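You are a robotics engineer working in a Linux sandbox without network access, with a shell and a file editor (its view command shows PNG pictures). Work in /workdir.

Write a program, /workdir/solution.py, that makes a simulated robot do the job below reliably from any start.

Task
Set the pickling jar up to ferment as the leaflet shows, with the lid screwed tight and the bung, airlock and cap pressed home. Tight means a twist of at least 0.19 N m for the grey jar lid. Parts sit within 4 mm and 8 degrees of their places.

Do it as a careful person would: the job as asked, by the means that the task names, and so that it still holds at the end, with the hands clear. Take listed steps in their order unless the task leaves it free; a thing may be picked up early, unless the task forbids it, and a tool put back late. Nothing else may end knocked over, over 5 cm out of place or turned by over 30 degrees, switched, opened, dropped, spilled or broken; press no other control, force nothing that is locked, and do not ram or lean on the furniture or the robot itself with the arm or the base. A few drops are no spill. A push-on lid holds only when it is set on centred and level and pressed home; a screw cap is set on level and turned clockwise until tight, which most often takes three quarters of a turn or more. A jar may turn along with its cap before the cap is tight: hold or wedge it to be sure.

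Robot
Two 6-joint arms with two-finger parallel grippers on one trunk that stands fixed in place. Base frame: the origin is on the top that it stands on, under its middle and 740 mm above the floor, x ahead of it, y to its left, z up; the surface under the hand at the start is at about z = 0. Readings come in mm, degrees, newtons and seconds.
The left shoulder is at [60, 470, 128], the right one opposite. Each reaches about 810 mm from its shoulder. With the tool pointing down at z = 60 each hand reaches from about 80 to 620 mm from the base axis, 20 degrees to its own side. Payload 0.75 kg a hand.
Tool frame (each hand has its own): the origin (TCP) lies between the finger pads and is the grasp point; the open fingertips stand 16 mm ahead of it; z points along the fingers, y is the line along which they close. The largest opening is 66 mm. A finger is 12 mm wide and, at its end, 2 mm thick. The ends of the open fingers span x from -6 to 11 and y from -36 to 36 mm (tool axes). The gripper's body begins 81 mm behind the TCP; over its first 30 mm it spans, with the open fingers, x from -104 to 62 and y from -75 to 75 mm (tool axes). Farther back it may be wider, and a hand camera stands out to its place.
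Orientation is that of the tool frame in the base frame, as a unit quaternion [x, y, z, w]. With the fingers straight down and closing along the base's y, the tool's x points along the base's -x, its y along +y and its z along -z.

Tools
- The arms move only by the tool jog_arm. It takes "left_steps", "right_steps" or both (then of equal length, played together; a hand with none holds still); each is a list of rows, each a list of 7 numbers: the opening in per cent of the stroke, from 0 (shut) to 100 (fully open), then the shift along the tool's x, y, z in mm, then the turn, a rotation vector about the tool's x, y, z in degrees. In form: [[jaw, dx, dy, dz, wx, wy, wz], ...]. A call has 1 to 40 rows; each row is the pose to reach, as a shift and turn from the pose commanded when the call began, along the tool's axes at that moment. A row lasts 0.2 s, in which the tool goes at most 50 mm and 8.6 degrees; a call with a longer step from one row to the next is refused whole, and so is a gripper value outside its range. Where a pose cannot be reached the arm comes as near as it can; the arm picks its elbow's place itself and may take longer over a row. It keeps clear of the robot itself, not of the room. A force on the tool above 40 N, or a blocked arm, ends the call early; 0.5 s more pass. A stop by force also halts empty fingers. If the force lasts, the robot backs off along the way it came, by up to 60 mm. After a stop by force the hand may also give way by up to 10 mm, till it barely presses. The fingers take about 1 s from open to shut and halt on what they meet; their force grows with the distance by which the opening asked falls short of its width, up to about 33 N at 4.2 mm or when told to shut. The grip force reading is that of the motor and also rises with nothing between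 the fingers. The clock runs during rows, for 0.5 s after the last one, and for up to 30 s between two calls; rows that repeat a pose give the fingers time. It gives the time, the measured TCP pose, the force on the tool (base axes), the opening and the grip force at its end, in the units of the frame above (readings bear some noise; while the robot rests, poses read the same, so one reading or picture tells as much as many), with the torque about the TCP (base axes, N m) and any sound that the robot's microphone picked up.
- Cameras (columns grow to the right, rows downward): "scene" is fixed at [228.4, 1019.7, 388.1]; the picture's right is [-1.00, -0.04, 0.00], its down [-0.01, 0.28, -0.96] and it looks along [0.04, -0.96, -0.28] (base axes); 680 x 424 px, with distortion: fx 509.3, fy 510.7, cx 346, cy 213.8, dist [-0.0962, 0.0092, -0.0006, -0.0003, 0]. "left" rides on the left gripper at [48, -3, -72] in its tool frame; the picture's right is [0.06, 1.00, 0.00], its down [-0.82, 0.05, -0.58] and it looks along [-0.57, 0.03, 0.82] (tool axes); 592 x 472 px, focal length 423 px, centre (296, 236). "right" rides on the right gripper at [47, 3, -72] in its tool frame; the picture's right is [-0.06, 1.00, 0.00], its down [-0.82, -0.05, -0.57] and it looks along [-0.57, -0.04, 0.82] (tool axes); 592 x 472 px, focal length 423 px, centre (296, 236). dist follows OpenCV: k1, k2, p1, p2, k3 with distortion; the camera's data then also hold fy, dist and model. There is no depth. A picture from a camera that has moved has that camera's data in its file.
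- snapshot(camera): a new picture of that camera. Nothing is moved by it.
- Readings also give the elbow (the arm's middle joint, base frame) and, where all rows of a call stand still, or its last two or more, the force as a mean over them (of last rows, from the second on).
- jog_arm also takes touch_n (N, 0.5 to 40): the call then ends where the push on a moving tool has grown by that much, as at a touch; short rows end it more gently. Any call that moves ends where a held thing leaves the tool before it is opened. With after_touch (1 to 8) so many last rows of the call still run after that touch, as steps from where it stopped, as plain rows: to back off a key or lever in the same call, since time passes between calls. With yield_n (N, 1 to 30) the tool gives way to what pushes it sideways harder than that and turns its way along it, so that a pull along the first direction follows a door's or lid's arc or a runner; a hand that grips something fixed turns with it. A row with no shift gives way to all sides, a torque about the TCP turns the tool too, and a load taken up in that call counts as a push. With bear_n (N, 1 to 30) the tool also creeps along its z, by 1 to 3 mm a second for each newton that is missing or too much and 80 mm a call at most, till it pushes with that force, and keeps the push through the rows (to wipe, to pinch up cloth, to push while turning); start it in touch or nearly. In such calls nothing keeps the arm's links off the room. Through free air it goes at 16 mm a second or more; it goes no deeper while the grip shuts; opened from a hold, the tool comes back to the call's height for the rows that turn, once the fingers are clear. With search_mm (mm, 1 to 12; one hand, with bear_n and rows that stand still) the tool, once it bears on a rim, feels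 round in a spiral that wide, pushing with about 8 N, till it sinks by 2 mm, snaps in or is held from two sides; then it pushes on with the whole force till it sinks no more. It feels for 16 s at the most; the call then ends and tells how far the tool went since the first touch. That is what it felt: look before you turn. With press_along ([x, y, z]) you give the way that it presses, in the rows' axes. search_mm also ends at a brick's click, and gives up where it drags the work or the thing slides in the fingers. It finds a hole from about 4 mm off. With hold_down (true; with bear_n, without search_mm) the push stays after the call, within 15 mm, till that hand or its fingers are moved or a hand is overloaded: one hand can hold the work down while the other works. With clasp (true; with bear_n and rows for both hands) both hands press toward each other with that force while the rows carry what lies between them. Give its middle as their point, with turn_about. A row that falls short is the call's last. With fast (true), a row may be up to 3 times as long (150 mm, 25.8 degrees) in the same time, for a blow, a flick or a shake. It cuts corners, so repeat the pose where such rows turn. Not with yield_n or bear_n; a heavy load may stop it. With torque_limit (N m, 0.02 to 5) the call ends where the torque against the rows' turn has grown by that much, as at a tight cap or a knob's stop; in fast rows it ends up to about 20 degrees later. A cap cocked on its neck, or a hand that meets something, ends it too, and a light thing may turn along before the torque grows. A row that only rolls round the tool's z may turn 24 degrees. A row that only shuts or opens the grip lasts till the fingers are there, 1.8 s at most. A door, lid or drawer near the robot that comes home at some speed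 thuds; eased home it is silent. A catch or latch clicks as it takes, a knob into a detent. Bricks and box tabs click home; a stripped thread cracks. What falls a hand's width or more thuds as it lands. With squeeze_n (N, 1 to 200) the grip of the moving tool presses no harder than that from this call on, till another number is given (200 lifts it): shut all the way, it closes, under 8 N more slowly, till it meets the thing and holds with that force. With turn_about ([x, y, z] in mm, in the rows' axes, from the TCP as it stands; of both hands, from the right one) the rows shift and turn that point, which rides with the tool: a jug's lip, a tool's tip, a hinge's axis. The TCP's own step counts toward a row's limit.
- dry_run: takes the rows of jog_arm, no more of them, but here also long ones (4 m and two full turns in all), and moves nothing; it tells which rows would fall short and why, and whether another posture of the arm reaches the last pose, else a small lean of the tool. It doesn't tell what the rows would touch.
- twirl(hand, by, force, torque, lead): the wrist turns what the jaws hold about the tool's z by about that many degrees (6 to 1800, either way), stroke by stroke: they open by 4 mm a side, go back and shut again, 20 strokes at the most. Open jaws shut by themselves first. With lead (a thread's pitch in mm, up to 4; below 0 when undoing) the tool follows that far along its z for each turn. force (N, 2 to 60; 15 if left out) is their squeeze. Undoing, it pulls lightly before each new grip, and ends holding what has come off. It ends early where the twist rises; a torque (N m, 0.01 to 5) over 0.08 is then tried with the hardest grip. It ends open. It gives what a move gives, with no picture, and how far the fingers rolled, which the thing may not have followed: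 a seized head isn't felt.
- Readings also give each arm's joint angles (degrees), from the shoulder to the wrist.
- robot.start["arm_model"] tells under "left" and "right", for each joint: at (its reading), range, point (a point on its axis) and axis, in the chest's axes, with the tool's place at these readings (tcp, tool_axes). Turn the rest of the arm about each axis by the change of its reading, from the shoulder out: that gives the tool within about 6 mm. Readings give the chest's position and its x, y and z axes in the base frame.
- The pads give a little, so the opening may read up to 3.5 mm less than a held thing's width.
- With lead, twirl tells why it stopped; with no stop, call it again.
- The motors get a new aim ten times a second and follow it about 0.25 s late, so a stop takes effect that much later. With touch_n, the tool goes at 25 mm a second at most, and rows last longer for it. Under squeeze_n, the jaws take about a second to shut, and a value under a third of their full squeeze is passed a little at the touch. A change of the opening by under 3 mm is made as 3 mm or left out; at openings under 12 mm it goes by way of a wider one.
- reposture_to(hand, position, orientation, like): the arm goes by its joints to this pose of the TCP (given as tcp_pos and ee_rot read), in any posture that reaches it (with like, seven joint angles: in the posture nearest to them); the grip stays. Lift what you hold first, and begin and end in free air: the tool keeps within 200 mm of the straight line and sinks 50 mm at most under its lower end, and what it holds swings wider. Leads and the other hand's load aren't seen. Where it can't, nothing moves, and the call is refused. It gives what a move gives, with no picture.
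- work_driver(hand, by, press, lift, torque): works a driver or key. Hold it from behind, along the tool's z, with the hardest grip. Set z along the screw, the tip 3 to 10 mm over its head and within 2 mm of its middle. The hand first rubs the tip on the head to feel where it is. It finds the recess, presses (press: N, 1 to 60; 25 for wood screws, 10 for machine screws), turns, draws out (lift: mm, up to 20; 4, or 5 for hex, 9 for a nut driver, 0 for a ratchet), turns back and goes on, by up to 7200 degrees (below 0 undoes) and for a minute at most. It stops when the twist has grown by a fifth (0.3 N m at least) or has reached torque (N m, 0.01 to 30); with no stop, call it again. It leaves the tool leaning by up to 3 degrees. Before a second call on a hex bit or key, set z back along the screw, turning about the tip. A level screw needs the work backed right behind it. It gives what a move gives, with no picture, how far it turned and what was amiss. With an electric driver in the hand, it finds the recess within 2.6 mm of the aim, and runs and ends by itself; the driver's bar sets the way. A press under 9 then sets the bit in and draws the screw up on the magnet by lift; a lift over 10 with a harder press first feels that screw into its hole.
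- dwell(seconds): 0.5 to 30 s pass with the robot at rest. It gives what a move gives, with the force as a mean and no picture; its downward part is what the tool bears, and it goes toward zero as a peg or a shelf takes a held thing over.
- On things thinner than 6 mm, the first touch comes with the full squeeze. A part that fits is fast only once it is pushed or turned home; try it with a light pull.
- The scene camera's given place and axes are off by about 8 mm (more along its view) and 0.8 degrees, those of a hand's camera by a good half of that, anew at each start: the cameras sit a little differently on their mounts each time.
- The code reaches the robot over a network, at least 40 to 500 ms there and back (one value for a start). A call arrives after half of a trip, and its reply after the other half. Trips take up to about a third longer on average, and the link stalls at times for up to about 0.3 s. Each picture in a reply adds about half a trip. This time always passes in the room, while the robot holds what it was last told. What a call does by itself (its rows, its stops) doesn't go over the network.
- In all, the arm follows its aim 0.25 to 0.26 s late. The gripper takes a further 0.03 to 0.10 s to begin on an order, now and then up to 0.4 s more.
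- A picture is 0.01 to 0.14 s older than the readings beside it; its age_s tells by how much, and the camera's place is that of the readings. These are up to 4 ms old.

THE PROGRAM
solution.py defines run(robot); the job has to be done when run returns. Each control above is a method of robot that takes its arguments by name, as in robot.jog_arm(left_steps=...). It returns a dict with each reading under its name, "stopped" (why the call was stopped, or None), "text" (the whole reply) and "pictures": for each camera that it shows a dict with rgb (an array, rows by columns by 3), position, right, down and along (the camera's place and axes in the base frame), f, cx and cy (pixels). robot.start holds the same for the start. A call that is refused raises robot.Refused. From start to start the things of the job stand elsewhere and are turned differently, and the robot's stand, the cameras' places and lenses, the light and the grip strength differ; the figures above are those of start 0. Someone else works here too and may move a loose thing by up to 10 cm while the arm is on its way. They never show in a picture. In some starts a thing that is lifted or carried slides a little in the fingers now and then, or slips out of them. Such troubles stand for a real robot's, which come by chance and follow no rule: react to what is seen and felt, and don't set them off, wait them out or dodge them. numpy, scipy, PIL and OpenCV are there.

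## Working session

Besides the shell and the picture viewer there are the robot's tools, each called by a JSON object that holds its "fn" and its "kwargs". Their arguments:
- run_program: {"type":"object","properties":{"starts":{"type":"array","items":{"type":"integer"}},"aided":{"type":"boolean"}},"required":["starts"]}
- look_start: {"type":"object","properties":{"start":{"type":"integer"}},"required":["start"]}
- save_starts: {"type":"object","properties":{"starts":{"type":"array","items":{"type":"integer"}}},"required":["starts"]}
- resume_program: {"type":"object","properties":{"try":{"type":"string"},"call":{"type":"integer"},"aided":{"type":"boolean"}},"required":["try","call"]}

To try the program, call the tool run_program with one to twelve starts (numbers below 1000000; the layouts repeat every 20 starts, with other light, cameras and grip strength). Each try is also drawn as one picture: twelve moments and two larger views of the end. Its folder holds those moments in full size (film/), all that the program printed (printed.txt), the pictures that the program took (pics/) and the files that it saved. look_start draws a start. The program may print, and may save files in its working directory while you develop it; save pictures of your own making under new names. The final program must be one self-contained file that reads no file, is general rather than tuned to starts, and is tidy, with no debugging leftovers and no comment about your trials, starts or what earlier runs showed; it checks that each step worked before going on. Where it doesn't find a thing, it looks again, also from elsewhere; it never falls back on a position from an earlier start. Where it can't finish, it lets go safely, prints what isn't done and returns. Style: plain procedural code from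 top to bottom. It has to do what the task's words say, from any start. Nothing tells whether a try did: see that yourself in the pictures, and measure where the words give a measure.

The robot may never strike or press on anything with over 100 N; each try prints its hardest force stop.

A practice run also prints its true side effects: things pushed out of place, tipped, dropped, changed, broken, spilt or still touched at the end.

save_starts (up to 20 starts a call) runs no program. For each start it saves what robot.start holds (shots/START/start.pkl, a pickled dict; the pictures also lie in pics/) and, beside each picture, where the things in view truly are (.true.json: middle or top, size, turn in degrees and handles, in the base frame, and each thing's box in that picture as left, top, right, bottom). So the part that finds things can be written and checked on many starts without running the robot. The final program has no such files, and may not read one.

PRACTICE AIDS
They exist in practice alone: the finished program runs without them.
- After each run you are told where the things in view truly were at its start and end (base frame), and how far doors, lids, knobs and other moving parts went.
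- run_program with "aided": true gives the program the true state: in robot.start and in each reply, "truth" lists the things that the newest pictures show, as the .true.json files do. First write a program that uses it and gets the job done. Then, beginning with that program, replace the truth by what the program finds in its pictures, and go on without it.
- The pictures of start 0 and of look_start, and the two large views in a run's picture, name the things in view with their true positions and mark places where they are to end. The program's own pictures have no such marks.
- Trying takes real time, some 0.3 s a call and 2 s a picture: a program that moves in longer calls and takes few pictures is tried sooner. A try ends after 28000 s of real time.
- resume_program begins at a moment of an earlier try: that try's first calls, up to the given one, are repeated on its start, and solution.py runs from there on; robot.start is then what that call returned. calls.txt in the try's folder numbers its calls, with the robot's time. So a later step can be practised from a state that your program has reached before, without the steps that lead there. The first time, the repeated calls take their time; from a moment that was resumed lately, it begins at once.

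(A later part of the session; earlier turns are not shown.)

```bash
            measure_mount(hand, [rgb for own, _, rgb in shots if own == hand], opening(hand))
        map_table([new_picture(hand, q, opening(hand), rgb) for hand, q, rgb in shots])
        if all(name in things for names in NAMES.values() for name in names if name != "block"):
            break
    follow({hand: [rest_posture(hand)] for hand in HANDS})


def spot_part(picture, name):
    """Put a part on the map if the picture shows it on the table."""
    kind = KIND[name]
    for fit in search(picture, kind, fallen=kind != "jar"):
        twins = [things[twin] for twin in NAMES[kind] if twin in things and twin != name]
        if all(size(fit["at"] - twin["at"]) > 30 for twin in twins):
            things[name] = settle_on_table(fit)
            record(picture, fit, things[name])
            adjust()
            return True
    return False


def find_again(name, near):
    """Search for a part: around a point first, then all over the table."""
    near = near * [1, 1, 0]
    outward = bearing(near - SHOULDER["left" if near[1] > 0 else "right"])
    views = [best_view(HANDS, near, 400, outward + turn, -10) for turn in (0, 100, -100)]
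    views += [(hand, survey_posture(hand, view)) for views in (SURVEY, SECOND_SURVEY) for hand in HANDS for view in views]
    things.pop(name, None)
    for hand, q in views:
        if spot_part(look_from(hand, q), name):
            note('found', name, things[name]['at'], things[name]['axis'])  #DEV
            return
    raise Trouble(f"the {name} is nowhere to be seen")


E
cat > src/g_planning.py <<'E'
# ------------------------------------------------------------------ planning

# Each kind's grips: their heights above the part's base, their depth in the fingers, their width.
GRIP = {"plate": ([20], 10, 12.8), "weight": ([10], 10, 47.6), "lid": ([37], 7, 43.8), "collar": ([10.5], 10, 57.4),
        "bung": ([20.5], 10, 29.7), "airlock": ([52, 33], 8, 36), "float": ([30], 10.5, 21.8),
        "cap": ([10.5], 10, 43.6)}
TILTS = np.arange(-135, 136, 5.0)
STAND_OFF = 65

setbacks = []   # hands and postures with which the present step has failed


def lying(thing):
    return abs(thing["axis"][2]) < 0.5


def base_of(thing):
    return thing["at"] - thing["axis"] * TALL[thing["kind"]] / 2


def grip_pose(thing, height, depth, yaw, tilt):
    """The tool's pose for a grip; yaw and tilt count from the part's own axis."""
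    axis = thing["axis"]
    frame = spin(2, bearing(axis) * lying(thing)) @ spin(1, angle_between(UP, axis)) @ tool_frame(yaw, tilt)
    return base_of(thing) + np.multiply.outer(height, axis) - depth * frame[..., 2], frame


def grip_costs(hand, thing, grip, skip, rise=None):
    """What each height and tilt (rows) and each yaw (columns) costs at a thing, and the postures.

    The hand comes along its fingers, or, with rise, from that far straight above.
    """
    heights, depth, width = grip
    height, tilt, yaw = (g.reshape(-1, len(YAWS)) for g in np.meshgrid(heights, TILTS, YAWS, indexing="ij"))
    place, frame = grip_pose(thing, height, depth, yaw, tilt)
    away = -STAND_OFF * frame[..., 2] if rise is None else rise * UP
    near, far = joints_for(hand, place, frame), joints_for(hand, place + away, frame)
    width = min(width + (11 if rise is None else 5), FULL_OPENING)
    lowest = place[..., 2] + 16 * frame[..., 2, 2] - 5 * abs(frame[..., 2, 0]) - (width / 2 + 2) * abs(frame[..., 2, 1])
    steep = frame[..., 2, 2] < (0.01 if thing["kind"] == "airlock" and not lying(thing) else -0.7)
    cost = strain(hand, near) + 0.5 * strain(hand, far) + 20 * frame[..., 2, 1] ** 2 + (height != heights[0])
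    cost += sum(3 * (abs(near - q).max(-1) < 35) for own, q in setbacks if own == hand)
    usable = np.isfinite(cost) & steep & (lowest > 1) & (abs(near - far).max(-1) < 45)
    if usable.any():
        gap = np.minimum(*(clearance(hand, q[usable], width, skip=skip) for q in (near, far)))
        room = 16 if rise is None else np.clip(gap.max(), 4, 16)
        cost[usable] += np.where(gap > -5, 4 * np.maximum(1 - gap / room, 0) ** 2, np.inf)
    return np.where(usable, cost, np.inf), near


def best_grip(kind, starts, ends):
    """The cheapest hand, grip and yaws, given each hand's costs where the part is and where it goes."""
    heights, tilts = (g.ravel() for g in np.meshgrid(GRIP[kind][0], TILTS, indexing="ij"))
    lean = abs(abs(tilts) - 60) / 30 if kind == "airlock" else tilts ** 2 / 400
    plans = []
    for hand in HANDS:
        (first, pick), (second, put) = starts[hand], ends[hand]
        roll = abs(pick[:, :, None, 5] - put[:, None, :, 5]) + abs(pick[:, :, None, 5] - joints(hand)[5]) / 2
        total = first[:, :, None] + second[:, None, :] + lean[:, None, None] + roll / 400
        k, i, j = np.unravel_index(total.argmin(), total.shape)
        plans.append({"hand": hand, "height": heights[k], "tilt": tilts[k], "pick": YAWS[i], "put": YAWS[j],
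                      "cost": total[k, i, j]})
    return min(plans, key=lambda plan: plan["cost"])


def free_spots(thing, skip=()):
    """Places on the table where a part could be set down, in the poses in which it can rest."""
    kind = thing["kind"]
    grid = np.array([[x, y, 0.0] for x in range(140, 501, 40) for y in range(-320, 321, 40)])
    room = room_gap(grid + 10 * UP, skip) - max(RADIUS[kind], TALL[kind] / 2)
    spots = []
    for i in np.argsort(-np.minimum(room, 70) + abs(grid[:, 1]) / 20):
        if room[i] > 25 and all(size(grid[i] - spot) > 75 for spot in spots):
            spots.append(grid[i])
    poses = resting_poses(kind, False)[::3]
    return [new_thing(kind, spot + height * UP, axis) for spot in spots[:16] for axis, height in poses]


def plan_move(name, goal, rise):
    """How to take a part to its goal: directly, or first to a spot from where that goes better."""
    thing = things[name]
    kind = thing["kind"]
    starts = {hand: grip_costs(hand, thing, GRIP[kind], [name]) for hand in HANDS}
    ends = {hand: grip_costs(hand, goal, GRIP[kind], [name] + fitted[-1:], rise) for hand in HANDS}
    best = dict(best_grip(kind, starts, ends), spot=None)
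    for spot in free_spots(thing, [name]) if best["cost"] > 4.5 else ():
        there = {hand: grip_costs(hand, spot, GRIP[kind], [name]) for hand in HANDS}
        first = best_grip(kind, starts, there)
        cost = 3.5 + 0.7 * first["cost"] + best_grip(kind, there, ends)["cost"]
        if cost < best["cost"]:
            best = dict(first, spot=spot, cost=cost)
    if not np.isfinite(best["cost"]):
        raise Trouble(f"no hand can take the {name} to its place")
    return best


def plan_touch(name, grip):
    """The hand, yaw and tilt with which a part on the jar is best reached from above."""
    costs = np.array([grip_costs(hand, things[name], grip, [name], 40)[0] for hand in HANDS]) + TILTS[:, None] ** 2 / 200
    for k, hand in enumerate(HANDS):
        costs[k] += angle_between(heading(YAWS), -tool_pose(hand, joints(hand))[1][:, 0]) / 400
    k, i, j = np.unravel_index(costs.argmin(), costs.shape)
    if not np.isfinite(costs.min()):
        raise Trouble(f"no hand can reach the {name}")
    return HANDS[k], YAWS[j], TILTS[i]


def plan_strokes():
    """The hand and the tilt that turn the lid best, with the first and the last yaw of a stroke."""
    (height,), depth, _ = GRIP["lid"]
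    yaws, plans = np.arange(360, -360, -4.0), []
    for hand in HANDS:
        for tilt in np.arange(-45, 46, 5.0):
            q = joints_for(hand, *grip_pose(things["lid"], height, depth, yaws, tilt))
            cost = strain(hand, q) + np.where(clearance(hand, q, FULL_OPENING, skip=["lid"]) > 3, 0, np.inf)
            ends = np.flatnonzero(np.r_[True, (cost[1:] > 3) | (abs(np.diff(q, axis=0)).max(1) > 20), True])
            k = np.argmax(np.diff(ends))
            first, last = ends[k] + 1, ends[k + 1] - 1
            if last - first > 8:
                price = cost[first:last].mean() + abs(tilt) / 4 + 100 / (last - first)
                plans.append((price, hand, tilt, yaws[first], yaws[last]))
    if not plans:
        raise Trouble("no hand can turn the lid")
    return min(plans)[1:]


E
cat > src/h_handling.py <<'E'
# ------------------------------------------------------------------ handling

def holds(hand):
    """Whether the fingers stand as wide as the part that they should hold."""
    return -7 < opening(hand) - GRIP[held[hand]["kind"]][2] < 4


def check_grip(hand):
    if not holds(hand):
        raise Trouble("the part is not in the fingers")


def confirm(hand, name):
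    """Look at a part on the table from close by; it has to be where the map has it."""
    thing = things[name]
    before, picture = thing["at"], look(hand)
    fit = picture["seen"].get(name)
    if fit is None or size(np.cross(fit["at"] - before, unit(before - camera_of(picture)[0]))) > 9:
        raise Trouble(f"the {name} is not where it was")
    if name == "airlock" and lying(thing):
        turned = examine(picture, dict(thing, at=fit["at"] + 18 * fit["axis"], axis=-fit["axis"]), 12)
        note('   turned', merit(turned), merit(fit), turned['support'], fit['support'])  #DEV
        if turned["support"] > fit["support"] + 0.03:
            raise Trouble("the airlock lies the other way round")
    if lying(thing):
        thing["axis"] = unit(fit["axis"] * [1, 1, 0])


def pick_up(name, plan):
    hand, kind = plan["hand"], KIND[name]
    _, depth, width = GRIP[kind]

    def posture(back):
        return joints_for(hand, *grip_pose(things[name], plan["height"], depth + back, plan["pick"], plan["tilt"]))

    make_room(hand)
    jaw[hand] = FULL_OPENING
    travel(hand, posture(STAND_OFF))
    confirm(hand, name)
    widths = np.minimum(width + np.array([30, 20, 11]), FULL_OPENING)
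    jaw[hand] = float(max(widths, key=lambda w: min(clearance(hand, posture(0), w, skip=[name]), 10)))
    slide(hand, posture(26), 0.6)
    confirm(hand, name)
    slide(hand, posture(0), 0.3)
    trim(hand, posture(0), np.array([0, 0, depth]), (1.0, 1.0, 1.0))
    set_jaw(hand, 0, squeeze_n=14 if kind == "bung" else 200)
    part = in_tool(hand, joints(hand), things.pop(name))
    held[hand] = dict(part, name=name, at=part["at"] * [1, 0, 1], axis=unit(part["axis"] * [1, 0, 1]))
    note('gripped', name, opening(hand), part['at'], part['axis'])  #DEV
    check_grip(hand)
    lift(hand, 45)
    check_grip(hand)


def holding_posture(hand, base, axis, frame):
    """The posture, near the given tool frame, that puts the held part's base and axis there."""
    part = held[hand]
    frame = swing(frame @ part["axis"], axis) @ frame
    return joints_for(hand, base - frame @ base_of(part), frame)


def let_go(hand):
    """Open the fingers and take them up and away; tells where the part was left."""
    if load(hand) > 5:
        relax(hand)
    part = in_world(hand, joints(hand), held.pop(hand))
    set_jaw(hand, GRIP[part["kind"]][2] + (9 if part["kind"] == "weight" else 18))
    lift(hand, 70)
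    jaw[hand] = FULL_OPENING
    return part


def set_down(hand, spot, frame):
    """Leave the held part at a spot on the table."""
    def posture(height):
        return holding_posture(hand, base_of(spot) + height * UP, spot["axis"], frame)

    travel(hand, posture(35))
    check_grip(hand)
    look(hand)
    lower(hand, posture, (3, 0, -2))
    part = let_go(hand)
    things[part["name"]] = new_thing(spot["kind"], [*part["at"][:2], spot["at"][2]], spot["axis"])


def put_aside(hand):
    """Set the held part down at the nearest easy spot."""
    part, q, options = held[hand], joints(hand), []
    for spot in free_spots(part):
        for yaw in YAWS:
            frame = spin(2, yaw) @ tool_pose(hand, q)[1]
            if angle_between(frame @ part["axis"], spot["axis"]) < 60:
                goal = holding_posture(hand, base_of(spot), spot["axis"], frame)
                cost = strain(hand, goal) + size(goal - q) / 100 - 3 * tool_pose(hand, goal)[1][2, 2] ** 9
                options.append((cost, goal, spot, frame))
    for cost, goal, spot, frame in sorted(options, key=lambda option: option[0]):
        if np.isfinite(cost) and clearance(hand, goal, FULL_OPENING) > 5:
            return set_down(hand, spot, frame)
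    raise Trouble(f"there is no room to set the {part['name']} down")


E
cat > src/i_job.py <<'E'
# ------------------------------------------------------------------- the job

# The leaflet's steps: what each part is centred on, and the height of its base where it
# enters, where the fingers leave it and where it ends.
STEPS = {
    "plate": ("jar", 126, 88, 88),
    "first weight": ("plate", 124, 104, 92),
    "second weight": ("plate", 124, 107, 107),
    "lid": ("jar", 126, 116, 110),
    "collar": ("lid", 160, 130, 130),
    "bung": ("lid", 160, 149, 148),
    "airlock": ("bung", 172, 156, 155),
    "float": ("airlock", 229, 208, 191.5),
    "cap": ("airlock", 229, 219, 217.7),
}
DROPPED_IN = ("first weight", "float")
HIDE_THE_JAR = ("plate", "lid", "airlock")

# Where the fingertips press a part home: above its base, ahead of the TCP, and how far apart.
PRESS = {"bung": ([24], 16, 19), "airlock": ([67], 16, 0), "cap": ([16.3], 16, 0)}
THREAD_PITCH = 4.0
TIGHT = 0.38    # N m at the wrist: twice what is asked, since friction is part of the reading


def on_jar(name, height):
    """The part as it stands on the jar with its base at this height."""
    kind = KIND[name]
    return new_thing(kind, [*things[STEPS[name][0]]["at"][:2], height + TALL[kind] / 2], UP, 0.8)


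def study_jar(hand, yaw, tilt):
    """Look at the jar from two sides, so that this hand knows just where it is."""
    jar = things["jar"]
    target, distance = (things[fitted[-1]]["at"], 190) if "lid" in fitted else (jar["at"] - 35 * UP, 290)
    seen = set()
    for turn in (55, -55):
        seen |= set(look_from(*best_view([hand], target, distance, yaw + turn, tilt))["seen"])
    if not seen & {"jar", *fitted}:
        before = jar["at"]
        stack = {name: things.pop(name) for name in fitted}
        try:
            find_again("jar", before)
        finally:
            shift = things.setdefault("jar", jar)["at"] - before
            things.update({name: dict(part, at=part["at"] + shift * [1, 1, 0]) for name, part in stack.items()})
        raise Trouble("the jar was not where it had been")


def put_on_jar(name, plan, watched):
    """Bring the held part into its place.  watched is the jar as the other hand saw it before."""
    hand, frame = plan["hand"], tool_frame(plan["put"], plan["tilt"])
    _, entry, release, _ = STEPS[name]

    def posture(height):
        return holding_posture(hand, base_of(on_jar(name, height)) + nudge, UP, frame)

    nudge = np.zeros(3)
    travel(hand, posture(entry + 25))
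    for nudge in (0 * UP, 0 * UP, *2 * heading(np.array([0.0, 180, 90, 270]))):
        check_grip(hand)
        look(hand)
        slide(hand, posture(entry + 6), 0.3)
        check_grip(hand)
        seen = look(hand)["seen"]
        if name in HIDE_THE_JAR and watched:
            jar = look(OTHER[hand])["seen"].get("jar")
            note('   watched', jar and jar['at'] - watched['at'])  #DEV
            if jar is None or size(jar["at"] - watched["at"]) > 15:
                raise Trouble("the jar has moved")
        elif name not in HIDE_THE_JAR and not set(seen) & set(fitted):
            raise Trouble("the jar is not in sight")
        trim(hand, posture(entry + 5), base_of(held[hand]), (0.6, 2.5, 0.8))
        state(hand, 'after trim')  #DEV
        seat = [release] if name in DROPPED_IN else [release + 2, release - 0.5, release - 2.5]
        lower(hand, posture, [entry - 4, *seat])
        check_grip(hand)
        state(hand, 'down')  #DEV
        if base_of(in_world(hand, joints(hand), held[hand]))[2] < release + 4.5:
            break
        slide(hand, posture(entry + 14), 0.3)
    else:
        raise Trouble(f"the {name} does not go in")
    let_go(hand)
    things[name] = on_jar(name, STEPS[name][3 if name in DROPPED_IN else 2])
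    fitted.append(name)


def check_seated(name, hand):
    """See that the topmost part sits where it should, looking from elsewhere if need be."""
    part = things[name]
    for turn in (None, 60, -60):
        yaw = bearing(part["at"] - SHOULDER[hand])
        picture = look(hand) if turn is None else look_from(*best_view([hand], part["at"], 180, yaw + turn, -20))
        fit = picture["seen"].get(name)
        if fit and size((fit["at"] - things[STEPS[name][0]]["at"])[:2]) < 4.5 and abs(fit["at"][2] - part["at"][2]) < 4:
            return
    fitted.remove(name)
    del things[name]
    raise Trouble(f"the {name} does not sit in its place")


def press_home(name):
    """Press on a part with the fingertips until it snaps in."""
    (height,), depth, width = PRESS[name]
    hand, yaw, tilt = plan_touch(name, PRESS[name])
    tip = np.array([4.5 * np.clip(tilt / 10, -1, 1), 0, depth])
    note('press', hand, yaw, tilt)  #DEV

    def posture(above):
        frame = tool_frame(yaw, tilt)
        return joints_for(hand, base_of(things[name]) + (height + above) * UP - frame @ tip, frame)

    make_room(hand)
    travel(hand, posture(40))
    check_seated(name, hand)
    if heard("snap"):
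        return
    travel(hand, posture(40))
    set_jaw(hand, width, squeeze_n=200)
    slide(hand, posture(6), 0.4)
    trim(hand, posture(5), tip, (0.7, 2.5, 1.0))
    if lower(hand, posture, (0, -2, -4, -6)):
        for _ in range(12):
            sunk = tool_pose(hand, joints(hand))[0][2] - tool_pose(hand, posture(0))[0][2]
            stopped = bear(hand, np.array([posture(sunk)] * 3), tip, load(hand) + 10)
            note('    bear', sunk, link['reply'][hand + '_contact_force'], stopped, sounds[-1])  #DEV
            if stopped or heard("snap") or sunk < -14:
                break
        relax(hand)
    lift(hand, 55)
    set_jaw(hand, FULL_OPENING)
    if not heard("snap"):
        raise Trouble(f"the {name} has not snapped in")
    things[name] = on_jar(name, STEPS[name][3])
    check_seated(name, hand)


def screw_down():
    """Turn the lid clockwise, stroke by stroke and pushing down, until it is tight."""
    (height,), depth, width = GRIP["lid"]
    hand, tilt, first, last = plan_strokes()
    note('screw', hand, tilt, first, last)  #DEV
    centre = np.array([0, 0, depth])

    def posture(yaw, above):
        return joints_for(hand, *grip_pose(things["lid"], height + above, depth, yaw, tilt))

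    make_room(hand)
    travel(hand, posture(first, 45))
    check_seated("lid", hand)
    travel(hand, posture(first, 45))
    turned = strained = twist = 0
    while twist < TIGHT and strained < 40:
        if turned > 1100:
            lift(hand, 55)
            raise Trouble("the lid does not get tight")
        slide(hand, posture(first, -turned / 360 * THREAD_PITCH), 0.4)
        trim(hand, posture(first, -turned / 360 * THREAD_PITCH), centre, (0.7, 1.5, 0.7))
        set_jaw(hand, 0, squeeze_n=200)
        yaw = first
        while yaw > last and twist < TIGHT and strained < 40 and abs(opening(hand) - width) < 5:
            step = min(16 if twist < 0.13 else 5, yaw - last)
            sunk = tool_pose(hand, joints(hand))[0][2] - tool_pose(hand, posture(yaw, 0))[0][2]
            turns = np.linspace(0, step, 3)
            bear(hand, posture(yaw - turns, sunk - turns / 360 * THREAD_PITCH), centre, 10 + 25 * max(twist, 0))
            twist = STIFFNESS[5] * (aim[hand] - joints(hand))[5]
            yaw, turned, strained = yaw - step, turned + step, strained + step if twist > 0.75 * TIGHT else 0
            note('    turn', turned, 'twist', twist, 'sunk', sunk, link['reply'][hand + '_contact_force'], sounds[-1])  #DEV
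        relax(hand)
        set_jaw(hand, FULL_OPENING)
        if twist < TIGHT and strained < 40:
            follow({hand: posture(np.linspace(yaw, first, 30), 5 - turned / 360 * THREAD_PITCH)})
    lift(hand, 70)
    things["lid"] = on_jar("lid", STEPS["lid"][3])
    check_seated("lid", hand)


def move_part(name, unsure):
    """Take a part to the jar, or to a spot from where it can be taken there."""
    _, entry, release, _ = STEPS[name]
    plan = plan_move(name, on_jar(name, release), entry - release + 25)
    note('plan', name, *(v if k != 'spot' or v is None else (v['at'], v['axis']) for k, v in plan.items()))  #DEV
    hand, spot = plan["hand"], plan["spot"]
    if spot:
        pick_up(name, plan)
        return set_down(hand, spot, grip_pose(spot, 0, 0, plan["put"], plan["tilt"])[1])
    watched = None
    if name in HIDE_THE_JAR or unsure:
        study_jar(hand, plan["put"], plan["tilt"])
        watched = look(OTHER[hand])["seen"].get("jar")
    pick_up(name, plan)
    sounds.clear()
    put_on_jar(name, plan, watched)
    if name != "lid" and name not in PRESS:
        check_seated(name, hand)


def free_hands():
    """Put aside what the hands still hold, and lift them clear."""
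    for hand in HANDS:
        if hand in held and not holds(hand):
            del held[hand]
        if hand not in held and jaw[hand] < FULL_OPENING:
            set_jaw(hand, opening(hand) + 12)
        if clearance(hand, joints(hand), opening(hand), held.get(hand)) < 25:
            lift(hand, 60)
        if hand in held:
            put_aside(hand)


def fit_part(name):
    """Do one step of the leaflet, starting afresh whenever something goes wrong."""
    setbacks.clear()
    near, unsure = things.get(name, things["jar"])["at"], False
    for _ in range(10):
        try:
            if unsure:
                free_hands()
            if name not in things:
                find_again(name, near)
            if name not in fitted:
                move_part(name, unsure)
            if name == "lid" and name in fitted:
                screw_down()
            if name in PRESS and name in fitted:
                press_home(name)
            if name in fitted:
                return
        except Trouble as trouble:
            print(f"{name}: {trouble}")
            note('TROUBLE', trouble)  #DEV
            hand = min(HANDS, key=lambda h: -size(joints(h) - rest_posture(h)))
            setbacks.append((hand, joints(hand)))
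            unsure = True
            near = things[name]["at"] if name in things else tool_pose(hand, joints(hand))[0]
            if name not in fitted:
                things.pop(name, None)
    raise Trouble(f"the {name} could not be fitted")


def start_up(robot):
    link.update(robot=robot, reply=robot.start)
    for store in (things, sightings, leaflet, held, fitted, sounds, setbacks):
        store.clear()
    for hand in HANDS:
        errors[hand], mount[hand] = np.zeros(len(ERROR_SPREAD)), CAMERA_PLACE[hand]
        aim[hand], jaw[hand], lag[hand] = joints(hand), FULL_OPENING, np.outer([-1, 1], TYPICAL_LAG)


def run(robot):
    start_up(robot)
    todo = list(STEPS)
    try:
        survey()
        if "jar" not in things:
            find_again("jar", np.array([300.0, 0.0, 0.0]))
        while todo:
            fit_part(todo[0])
            report(todo[0])  #DEV
            todo.pop(0)
    except Trouble as trouble:
        print(f"Stopped, as {trouble}.")
    try:
        free_hands()
        for hand in HANDS:
            make_room(hand)
    except Trouble as trouble:
        print(f"The hands are not back at rest, as {trouble}.")
    print("Not done: " + ", ".join(todo) if todo else "The fermenter is set up.")


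E
rm src/h_job.py
python3 - <<'E'
def sub(f,a,b):
    s=open(f).read();assert s.count(a)==1,(f,a,s.count(a));open(f,'w').write(s.replace(a,b))
sub('/workdir/src/c_world.py','''         "block": ["block"]}
''','''         "block": ["block"]}
KIND = {name: kind for kind, names in NAMES.items() for name in names}
''')
sub('/workdir/src/c_world.py','''    if fallen:
        poses += [(-UP, TALL[kind] / 2)] + (lying if kind in ("float", "bung", "weight", "cap") else [])
''','''    if fallen and kind not in ("weight", "collar"):
        poses += [(-UP, TALL[kind] / 2)] + (lying if kind in ("float", "bung") else [])
''')
f='/workdir/src/z_dev.py'
sub(f,'''        extra = [l for l in r.get('text', '').split('\\n') if l and not l.startswith(('left_', 'right_', 'clock', 'chest', 'truth'))]
        if n in ('jog_arm', 'twirl') and extra:
            note('   >>', ' | '.join(extra)[:200])
''','''        if r.get('heard') or r.get('stopped'):
            note('   >>', n, r.get('heard'), str(r.get('stopped'))[:110])
''')
sub(f,'''    entry = seat_for(part['kind'])[0] if part['kind'] not in [things[n]['kind'] for n in fitted] or part['kind'] == 'weight' else np.r_[things['jar']['at'][:2], 0]
''','''    entry = base_of(on_jar(part['name'], STEPS[part['name']][2]))
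''')
sub(f,'''    if hand in held:
        ts =''','''    if hand in held:
        text += f" part {p['part']['support']:.2f} {held[hand]['at']} {np.degrees(held[hand]['axis'][:2])}"
        ts =''')
sub(f,'''text += f" HELD {p['part']['support']:.2f} mine''','''text += f" mine''')
sub(f,"for n, f in p.get('fits', {}).items() if f['shown'] > 0 and (n in fitted[-2:] or n == 'jar' or size(f['at'] - camera_of(p)[0]) < 190))","for n, f in p.get('fits', {}).items() if f['shown'] > 0 and (n in fitted[-2:] or n == 'jar' or size(f['at'] - camera_of(p)[0]) < 190) and n in before[0])")
sub(f,'''    if jar:
        c =''','''    if not jar:
        note('placed', name, things[name]['at'])
    else:
        c =''')
E
cat > dev/t_plan.py <<'E'
exec(open('/workdir/dev/lib.py').read())
def note(*a): pass
def fake_reply(Q):
    r={}
    for h,q in Q.items():
        m=-SIDE[h];r[h+'_joint angles']=np.insert(q*[m,1,1,m,1,m],2,0);r[h+'_tcp_pos']=nominal_pose(h,q)[0];r[h+'_opening']=66
    return r
for st in map(int,sys.argv[1:]):
    reset();fitted.clear();held.clear()
    for a,b in zip((things,leaflet,errors,mount),pickle.load(open(f'/workdir/tmp/world{st}.pkl','rb'))): a.update(b)
    Q={h:rest_posture(h) for h in HANDS};link['reply']=fake_reply(Q);out=[f"rest{max(strain(h,Q[h]) for h in HANDS):.1f}"];t0=time.time()
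    for h in HANDS: jaw[h]=66
    for name,(_,entry,release,end) in STEPS.items():
        for _ in range(3):
            try: plan=plan_move(name,on_jar(name,release),entry-release+25)
            except Trouble: out.append(name+' FAIL');break
            out.append(f"{name[:3]}:{plan['hand'][0]}{plan['tilt']:.0f}{'v' if plan['height']==33 else ''}({plan['cost']:.1f})"+('>' if plan['spot'] else ''))
            if plan['spot'] is None: break
            things[name]=plan['spot']
        things[name]=on_jar(name,release);fitted.append(name)
        try:
            if name=='lid': h,t,a,b=plan_strokes();out.append(f'[{h[0]}{t:.0f} {a-b:.0f}]')
            if name in PRESS: h,y,t=plan_touch(name,PRESS[name]);out.append(f'[{h[0]}{t:.0f}]')
        except Trouble: out.append('[FAIL]')
        things[name]=on_jar(name,end)
    print(st,' '.join(out),f'{time.time()-t0:.0f}s')
E
./mk.sh; python3 dev/t_plan.py $(seq 20 29) > tmp/a.txt & python3 dev/t_plan.py $(seq 30 39) > tmp/b.txt; wait; cat tmp/a.txt tmp/b.txt
```

```text
1768 solution.py
20 rest0.2 pla:l10(0.5) fir:l5(0.7) sec:l5(0.5) lid:r15(0.7) [r0 336] col:l10(0.6) bun:r0(0.1) [r0] air:l-100(6.2)> air:l50(1.4) [r0] flo:r20(1.2) cap:r0(0.0) [r0] 6s
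21 rest0.2 pla:l-5(0.1) fir:l0(0.1) sec:l0(0.1) lid:r5(0.3) [r0 336] col:l5(0.3) bun:r0(0.1) [r0] air:r-80(3.4) [r0] flo:r-5(0.2) cap:r-5(0.1) [r5] 2s
22 rest0.1 pla:l5(0.3) fir:l5(0.6) sec:l5(0.4) lid:r20(1.3) [l0 336] col:l10(0.5) bun:r10(0.8) [l10] air:l65(4.1) [l15] flo:l20(1.7) cap:l15(1.4) [l15] 1s
23 rest0.1 pla:l0(0.0) fir:l15(3.1) sec:l0(0.0) lid:r0(0.0) [r0 336] col:l0(0.0) bun:l0(0.1) [r0] air:r60(1.9) [r5] flo:r10(0.5) cap:r5(0.3) [r5] 2s
24 rest0.1 pla:l5(0.1) fir:l0(0.1) sec:l0(0.1) lid:l20(1.1) [l0 336] col:l5(0.2) bun:r20(2.2) [l5] air:r-50(2.1) [l15] flo:r30(3.1) cap:r25(2.7) [l15] 1s
25 rest0.1 pla:r10(0.4) fir:l0(3.8)> fir:r0(0.2) sec:l20(4.0) lid:r0(0.0) [r0 336] col:l25(2.6) bun:r0(0.3) [r0] air:r-60(1.9) [r0] flo:r0(0.1) cap:r15(1.1) [r0] 2s
26 rest0.2 pla:l0(6.5)> pla:r30(3.0) fir:l0(9.4)> fir:r25(5.9) sec:r35(8.6) lid:r30(3.9) [r35 88] col:r30(3.2) bun:r35(5.0) [r35] air:r-55(1.9) [r40] flo:r45(6.5) cap:r40(5.9) [r40] 7s
27 rest0.1 pla:l10(0.6) fir:l5(1.1) sec:l10(0.7) lid:r0(0.0) [r0 336] col:l10(0.9) bun:r0(0.1) [r0] air:l110(7.6)> air:l-45(1.4) [r5] flo:r10(0.4) cap:r10(0.4) [r5] 6s
28 rest0.2 pla:l0(0.0) fir:l0(0.0) sec:l0(0.0) lid:l15(1.1) [l0 336] col:l0(0.0) bun:r0(3.6)> bun:l0(0.1) [l0] air:r55(1.1) [l0] flo:l0(0.1) cap:l30(2.6) [l0] 2s
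29 rest0.2 pla:l0(0.0) fir:l0(0.1) sec:l0(0.1) lid:r15(1.0) [l0 336] col:l0(0.1) bun:r15(1.7) [l5] air:r75(4.3) [l10] flo:l25(2.3) cap:r25(2.4) [l10] 1s
30 rest0.1 pla:r0(0.0) fir:l0(3.6)> fir:r0(0.1) sec:l0(3.6)> sec:r0(0.0) lid:r-5(0.2) [r0 336] col:r0(0.0) bun:r0(0.1) [r0] air:r55(1.4) [r0] flo:r0(0.0) cap:r0(0.0) [r0] 4s
31 rest0.2 pla:r5(0.3) fir:l5(1.2) sec:l10(0.8) lid:r0(0.0) [r0 336] col:r10(0.4) bun:r0(0.4) [r0] air:l50(1.6) [r0] flo:r0(0.0) cap:r20(1.2) [r0] 2s
32 rest0.2 pla:l5(0.2) fir:l0(0.3) sec:l-5(0.3) lid:r5(0.2) [r0 336] col:l10(0.4) bun:r5(0.5) [r5] air:l-60(1.9) [r15] flo:r15(1.2) cap:r15(0.8) [r15] 2s
33 rest0.3 pla:l0(0.0) fir:l0(0.1) sec:l0(0.0) lid:r5(0.2) [l0 336] col:l0(0.0) bun:r5(0.5) [l0] air:r50(1.3) [l5] flo:r15(1.2) cap:r15(0.8) [l5] 2s
34 rest0.2 pla:l0(0.0) fir:l0(0.0) sec:l0(0.0) lid:l25(2.2) [l0 336] col:l0(0.1) bun:l5(0.4) [l0] air:r-105v(10.0)> air:r50(1.2) [l0] flo:r0(3.6)> flo:l5(0.1) cap:l10(0.3) [l5] 7s
35 rest0.2 pla:l0(0.0) fir:l0(0.1) sec:l0(0.0) lid:r0(3.6)> lid:l0(0.0) [l0 336] col:l5(0.1) bun:l10(1.1) [l5] air:r-65(1.9) [l10] flo:r15(4.8)> flo:l15(0.8) cap:l30(2.7) [l10] 3s
36 rest0.2 pla:l5(0.3) fir:l0(0.5) sec:l5(0.3) lid:r10(0.7) [l0 336] col:l10(0.4) bun:r10(1.4) [l10] air:r-45(1.9) [l15] flo:r25(2.1) cap:r20(2.0) [l15] 1s
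37 rest0.2 pla:l0(0.0) fir:l0(0.1) sec:l0(0.0) lid:l5(0.2) [l0 336] col:l10(0.4) bun:l10(1.0) [l0] air:r50(1.1) [l5] flo:r10(4.0)> flo:l5(0.2) cap:r0(3.7)> cap:l5(0.1) [l5] 3s
38 rest0.1 pla:l15(1.2) fir:r5(0.9) sec:r0(0.0) lid:r0(0.0) [r0 336] col:r10(0.4) bun:r0(0.1) [r0] air:r-45(1.5) [r0] flo:r0(0.0) cap:r0(0.0) [r0] 2s
39 rest0.1 pla:l0(0.0) fir:l0(0.2) sec:l0(0.0) lid:l0(0.0) [l0 336] col:l0(0.0) bun:l25(3.1) [l0] air:l-70(2.7) [l5] flo:l35(4.2) cap:r0(3.6)> cap:l0(0.1) [l5] 2s
```

{"fn": "run_program", "kwargs": {"starts": [40,42,46,47,54], "aided": true}}

```text
start 40: the program ran to its end; ended at 368 s after 240 calls; force stops 0; side effects: none; picture: runs/013_start40/film.png
truly, at the start (base frame, mm): pickling jar middle [193.0, -58.0, 63.0], turned -125.0 degrees; white press plate middle [176.0, 158.0, 18.0], turned 108.0 degrees; stoneware weight middle [184.0, 353.0, 8.0], turned 118.0 degrees; stoneware weight middle [385.0, 418.0, 8.0], turned 0.0 degrees; green batch collar middle [406.0, 259.0, 8.0], turned -139.0 degrees; blue float middle [359.0, 82.0, 17.0], turned -22.0 degrees; grey jar lid middle [514.0, -74.0, 25.0], turned -166.0 degrees; orange rubber bung middle [367.0, -273.0, 12.0], turned -130.0 degrees; clear airlock middle [307.0, 20.0, 18.0], turned -46.0 degrees; red airlock cap middle [265.0, -244.0, 8.0], turned -18.0 degrees; leaflet middle [630.0, 323.0, 133.0], turned -94.0 degrees
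truly, at the end (base frame, mm): pickling jar middle [194.0, -58.0, 63.0], turned -124.0 degrees; white press plate middle [193.0, -59.0, 106.0], turned 111.0 degrees; stoneware weight middle [192.0, -58.0, 115.0], turned 90.0 degrees; stoneware weight middle [193.0, -60.0, 100.0], turned -68.0 degrees; green batch collar middle [194.0, -58.0, 138.0], turned 176.0 degrees; blue float middle [359.0, 82.0, 17.0], turned -22.0 degrees; grey jar lid middle [194.0, -58.0, 135.0], turned 25.0 degrees; orange rubber bung middle [461.0, -256.0, 14.0], turned -64.0 degrees; clear airlock middle [307.0, 20.0, 18.0], turned -46.0 degrees; red airlock cap middle [265.0, -244.0, 8.0], turned -18.0 degrees; leaflet middle [630.0, 323.0, 133.0], turned -94.0 degrees
bung: the bung is not where it was
bung: no hand can take the bung to its place
bung: no hand can take the bung to its place
bung: no hand can take the bung to its place
bung: no hand can take the bung to its place
bung: no hand can take the bung to its place
bung: no hand can take the bung to its place
bung: no hand can take the bung to its place
bung: no hand can take the bung to its place
bung: no hand can take the bung to its place
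Stopped, as the bung could not be fitted.
Not done: bung, airlock, float, cap
995s real, cpu 40

start 42: the program ran to its end; ended at 1982 s after 934 calls; force stops 0; side effects: none; picture: runs/013_start42/film.png
truly, at the start (base frame, mm): pickling jar middle [309.0, 3.0, 63.0], turned 105.0 degrees; white press plate middle [110.0, 148.0, 18.0], turned 64.0 degrees; stoneware weight middle [349.0, 422.0, 8.0], turned -38.0 degrees; stoneware weight middle [265.0, 414.0, 8.0], turned 63.0 degrees; green batch collar middle [280.0, 213.0, 8.0], turned 98.0 degrees; blue float middle [194.0, -37.0, 17.0], turned 109.0 degrees; grey jar lid middle [484.0, -5.0, 25.0], turned 27.0 degrees; orange rubber bung middle [363.0, -166.0, 12.0], turned 74.0 degrees; clear airlock middle [506.0, 191.0, 18.0], turned 160.0 degrees; red airlock cap middle [369.0, 135.0, 8.0], turned -105.0 degrees; leaflet middle [539.0, 473.0, 133.0], turned -103.0 degrees
truly, at the end (base frame, mm): pickling jar middle [259.0, 26.0, 63.0], turned 134.0 degrees; white press plate middle [259.0, 28.0, 106.0], turned 111.0 degrees; stoneware weight middle [259.0, 27.0, 100.0], turned -50.0 degrees; green batch collar middle [259.0, 26.0, 138.0], turned 122.0 degrees; blue float middle [257.0, 26.0, 209.0], turned 124.0 degrees; grey jar lid middle [259.0, 26.0, 135.0], turned -139.0 degrees; orange rubber bung middle [259.0, 26.0, 161.0], turned 110.0 degrees; clear airlock middle [259.0, 26.0, 192.0], turned -141.0 degrees; red airlock cap middle [369.0, 135.0, 8.0], turned -105.0 degrees; leaflet middle [539.0, 473.0, 133.0], turned -103.0 degrees
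bung: the bung is not where it was
bung: the jar is not in sight
airlock: there is no clear way
float: the float does not sit in its place
float: the float is nowhere to be seen
float: the float is nowhere to be seen
float: the float is nowhere to be seen
float: the float is nowhere to be seen
float: the float is nowhere to be seen
float: the float is nowhere to be seen
float: the float is nowhere to be seen
float: the jar was not where it had been
float: the float is nowhere to be seen
Stopped, as the float could not be fitted.
Not done: float, cap
4133s real, cpu 78

start 46: the program ran to its end; ended at 1539 s after 814 calls; force stops 0; side effects: none; picture: runs/013_start46/film.png
truly, at the start (base frame, mm): pickling jar middle [584.0, -114.0, 63.0], turned -121.0 degrees; white press plate middle [218.0, 232.0, 18.0], turned -155.0 degrees; stoneware weight middle [493.0, 86.0, 8.0], turned 7.0 degrees; stoneware weight middle [450.0, 222.0, 8.0], turned -130.0 degrees; green batch collar middle [349.0, 125.0, 8.0], turned -56.0 degrees; blue float middle [329.0, -92.0, 17.0], turned 94.0 degrees; grey jar lid middle [154.0, -117.0, 25.0], turned -161.0 degrees; orange rubber bung middle [275.0, -167.0, 12.0], turned 49.0 degrees; clear airlock middle [244.0, 85.0, 18.0], turned -33.0 degrees; red airlock cap middle [375.0, -16.0, 8.0], turned 42.0 degrees; leaflet middle [611.0, 357.0, 133.0], turned -90.0 degrees
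truly, at the end (base frame, mm): pickling jar middle [576.0, -104.0, 63.0], turned -108.0 degrees; white press plate middle [575.0, -104.0, 106.0], turned 126.0 degrees; stoneware weight middle [575.0, -103.0, 100.0], turned 122.0 degrees; green batch collar middle [349.0, 125.0, 8.0], turned -56.0 degrees; blue float middle [329.0, -92.0, 17.0], turned 94.0 degrees; grey jar lid middle [576.0, -104.0, 139.0], turned -171.0 degrees; orange rubber bung middle [275.0, -167.0, 12.0], turned 49.0 degrees; clear airlock middle [244.0, 85.0, 18.0], turned -33.0 degrees; red airlock cap middle [375.0, -16.0, 8.0], turned 42.0 degrees; leaflet middle [611.0, 357.0, 133.0], turned -90.0 degrees
first weight: the jar is not in sight
lid: the lid does not sit in its place
lid: the lid is nowhere to be seen
lid: no hand can take the lid to its place
lid: no hand can take the lid to its place
lid: the lid is nowhere to be seen
lid: no hand can take the lid to its place
lid: the lid is nowhere to be seen
lid: the lid is nowhere to be seen
lid: the lid is nowhere to be seen
lid: the lid is nowhere to be seen
Stopped, as the lid could not be fitted.
Not done: lid, collar, bung, airlock, float, cap
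3175s real, cpu 80

start 47: the program ran to its end; ended at 1009 s after 556 calls; force stops 2, the hardest at 40 N; side effects: none; picture: runs/013_start47/film.png
truly, at the start (base frame, mm): pickling jar middle [266.0, -40.0, 63.0], turned -19.0 degrees; white press plate middle [218.0, 137.0, 18.0], turned -23.0 degrees; stoneware weight middle [172.0, 243.0, 8.0], turned 28.0 degrees; stoneware weight middle [364.0, 386.0, 8.0], turned 120.0 degrees; green batch collar middle [339.0, 271.0, 8.0], turned 146.0 degrees; blue float middle [183.0, -316.0, 17.0], turned 101.0 degrees; grey jar lid middle [152.0, -214.0, 25.0], turned 31.0 degrees; orange rubber bung middle [491.0, -233.0, 12.0], turned 114.0 degrees; clear airlock middle [512.0, 52.0, 18.0], turned -57.0 degrees; red airlock cap middle [452.0, -39.0, 8.0], turned 81.0 degrees; leaflet middle [548.0, 343.0, 133.0], turned -84.0 degrees
truly, at the end (base frame, mm): pickling jar middle [265.0, -40.0, 63.0], turned -19.0 degrees; white press plate middle [266.0, -40.0, 106.0], turned -23.0 degrees; stoneware weight middle [266.0, -40.0, 100.0], turned 74.0 degrees; green batch collar middle [265.0, -41.0, 138.0], turned 161.0 degrees; blue float middle [183.0, -316.0, 17.0], turned 101.0 degrees; grey jar lid middle [265.0, -40.0, 135.0], turned -150.0 degrees; orange rubber bung middle [265.0, -40.0, 161.0], turned 141.0 degrees; clear airlock middle [265.0, -40.0, 197.0], turned 32.0 degrees; red airlock cap middle [452.0, -39.0, 8.0], turned 81.0 degrees; leaflet middle [548.0, 343.0, 133.0], turned -84.0 degrees
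airlock: the airlock lies the other way round
airlock: the airlock lies the other way round
airlock: the airlock has not snapped in
airlock: the airlock does not sit in its place
airlock: no hand can take the airlock to its place
airlock: the airlock is nowhere to be seen
airlock: no hand can take the airlock to its place
airlock: no hand can take the airlock to its place
airlock: no hand can take the airlock to its place
airlock: the airlock is nowhere to be seen
Stopped, as the airlock could not be fitted.
Not done: airlock, float, cap
2253s real, cpu 106

start 54: the program ran to its end; ended at 639 s after 374 calls; force stops 0; side effects: none; picture: runs/013_start54/film.png
truly, at the start (base frame, mm): pickling jar middle [296.0, 101.0, 63.0], turned -159.0 degrees; white press plate middle [338.0, 380.0, 18.0], turned 152.0 degrees; stoneware weight middle [112.0, 207.0, 8.0], turned -41.0 degrees; stoneware weight middle [441.0, 265.0, 8.0], turned -53.0 degrees; green batch collar middle [151.0, 28.0, 8.0], turned -19.0 degrees; grey jar lid middle [159.0, -175.0, 25.0], turned 31.0 degrees; orange rubber bung middle [470.0, 82.0, 12.0], turned 165.0 degrees; clear airlock middle [350.0, -28.0, 18.0], turned -22.0 degrees; red airlock cap middle [261.0, -71.0, 8.0], turned 1.0 degrees; leaflet middle [596.0, 351.0, 133.0], turned -88.0 degrees
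truly, at the end (base frame, mm): pickling jar middle [296.0, 102.0, 63.0], turned -160.0 degrees; white press plate middle [297.0, 100.0, 106.0], turned 109.0 degrees; stoneware weight middle [298.0, 100.0, 100.0], turned -84.0 degrees; green batch collar middle [296.0, 102.0, 138.0], turned -4.0 degrees; blue float middle [297.0, 101.0, 209.0], turned -4.0 degrees; grey jar lid middle [296.0, 102.0, 135.0], turned -113.0 degrees; orange rubber bung middle [296.0, 102.0, 161.0], turned 146.0 degrees; clear airlock middle [296.0, 102.0, 192.0], turned -145.0 degrees; red airlock cap middle [296.0, 102.0, 226.0], turned 16.0 degrees; leaflet middle [596.0, 351.0, 133.0], turned -88.0 degrees
The fermenter is set up.
1476s real, cpu 41
```

```bash
cd /workdir; ls; ls runs | tail -20; wc -l src/*.py; cat mk.sh
```

```text
dev
mk.sh
pics
runs
shots
solution.py
src
start0
tmp
008_start28
008_start30
008_start31
008_start32
008_start33
008_start34
008_start35
008_start36
008_start37
008_start38
008_start39
009_start23
009_start30
009_start31
009_start38
013_start40
013_start42
013_start46
013_start47
013_start54
  172 src/a_geometry.py
  299 src/b_vision.py
  204 src/c_world.py
   93 src/d_clearance.py
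  253 src/e_motion.py
  161 src/f_looking.py
  126 src/g_planning.py
  101 src/h_handling.py
  271 src/i_job.py
   88 src/z_dev.py
 1768 total
#!/bin/bash
# dev build: ./mk.sh ; final build: ./mk.sh final
cd /workdir
if [ "$1" = final ]; then cat src/[a-y]_*.py | grep -v '#DEV' > solution.py; else cat src/[a-z]_*.py > solution.py; fi
python3 -c "import ast;ast.parse(open('solution.py').read())" && wc -l solution.py
```

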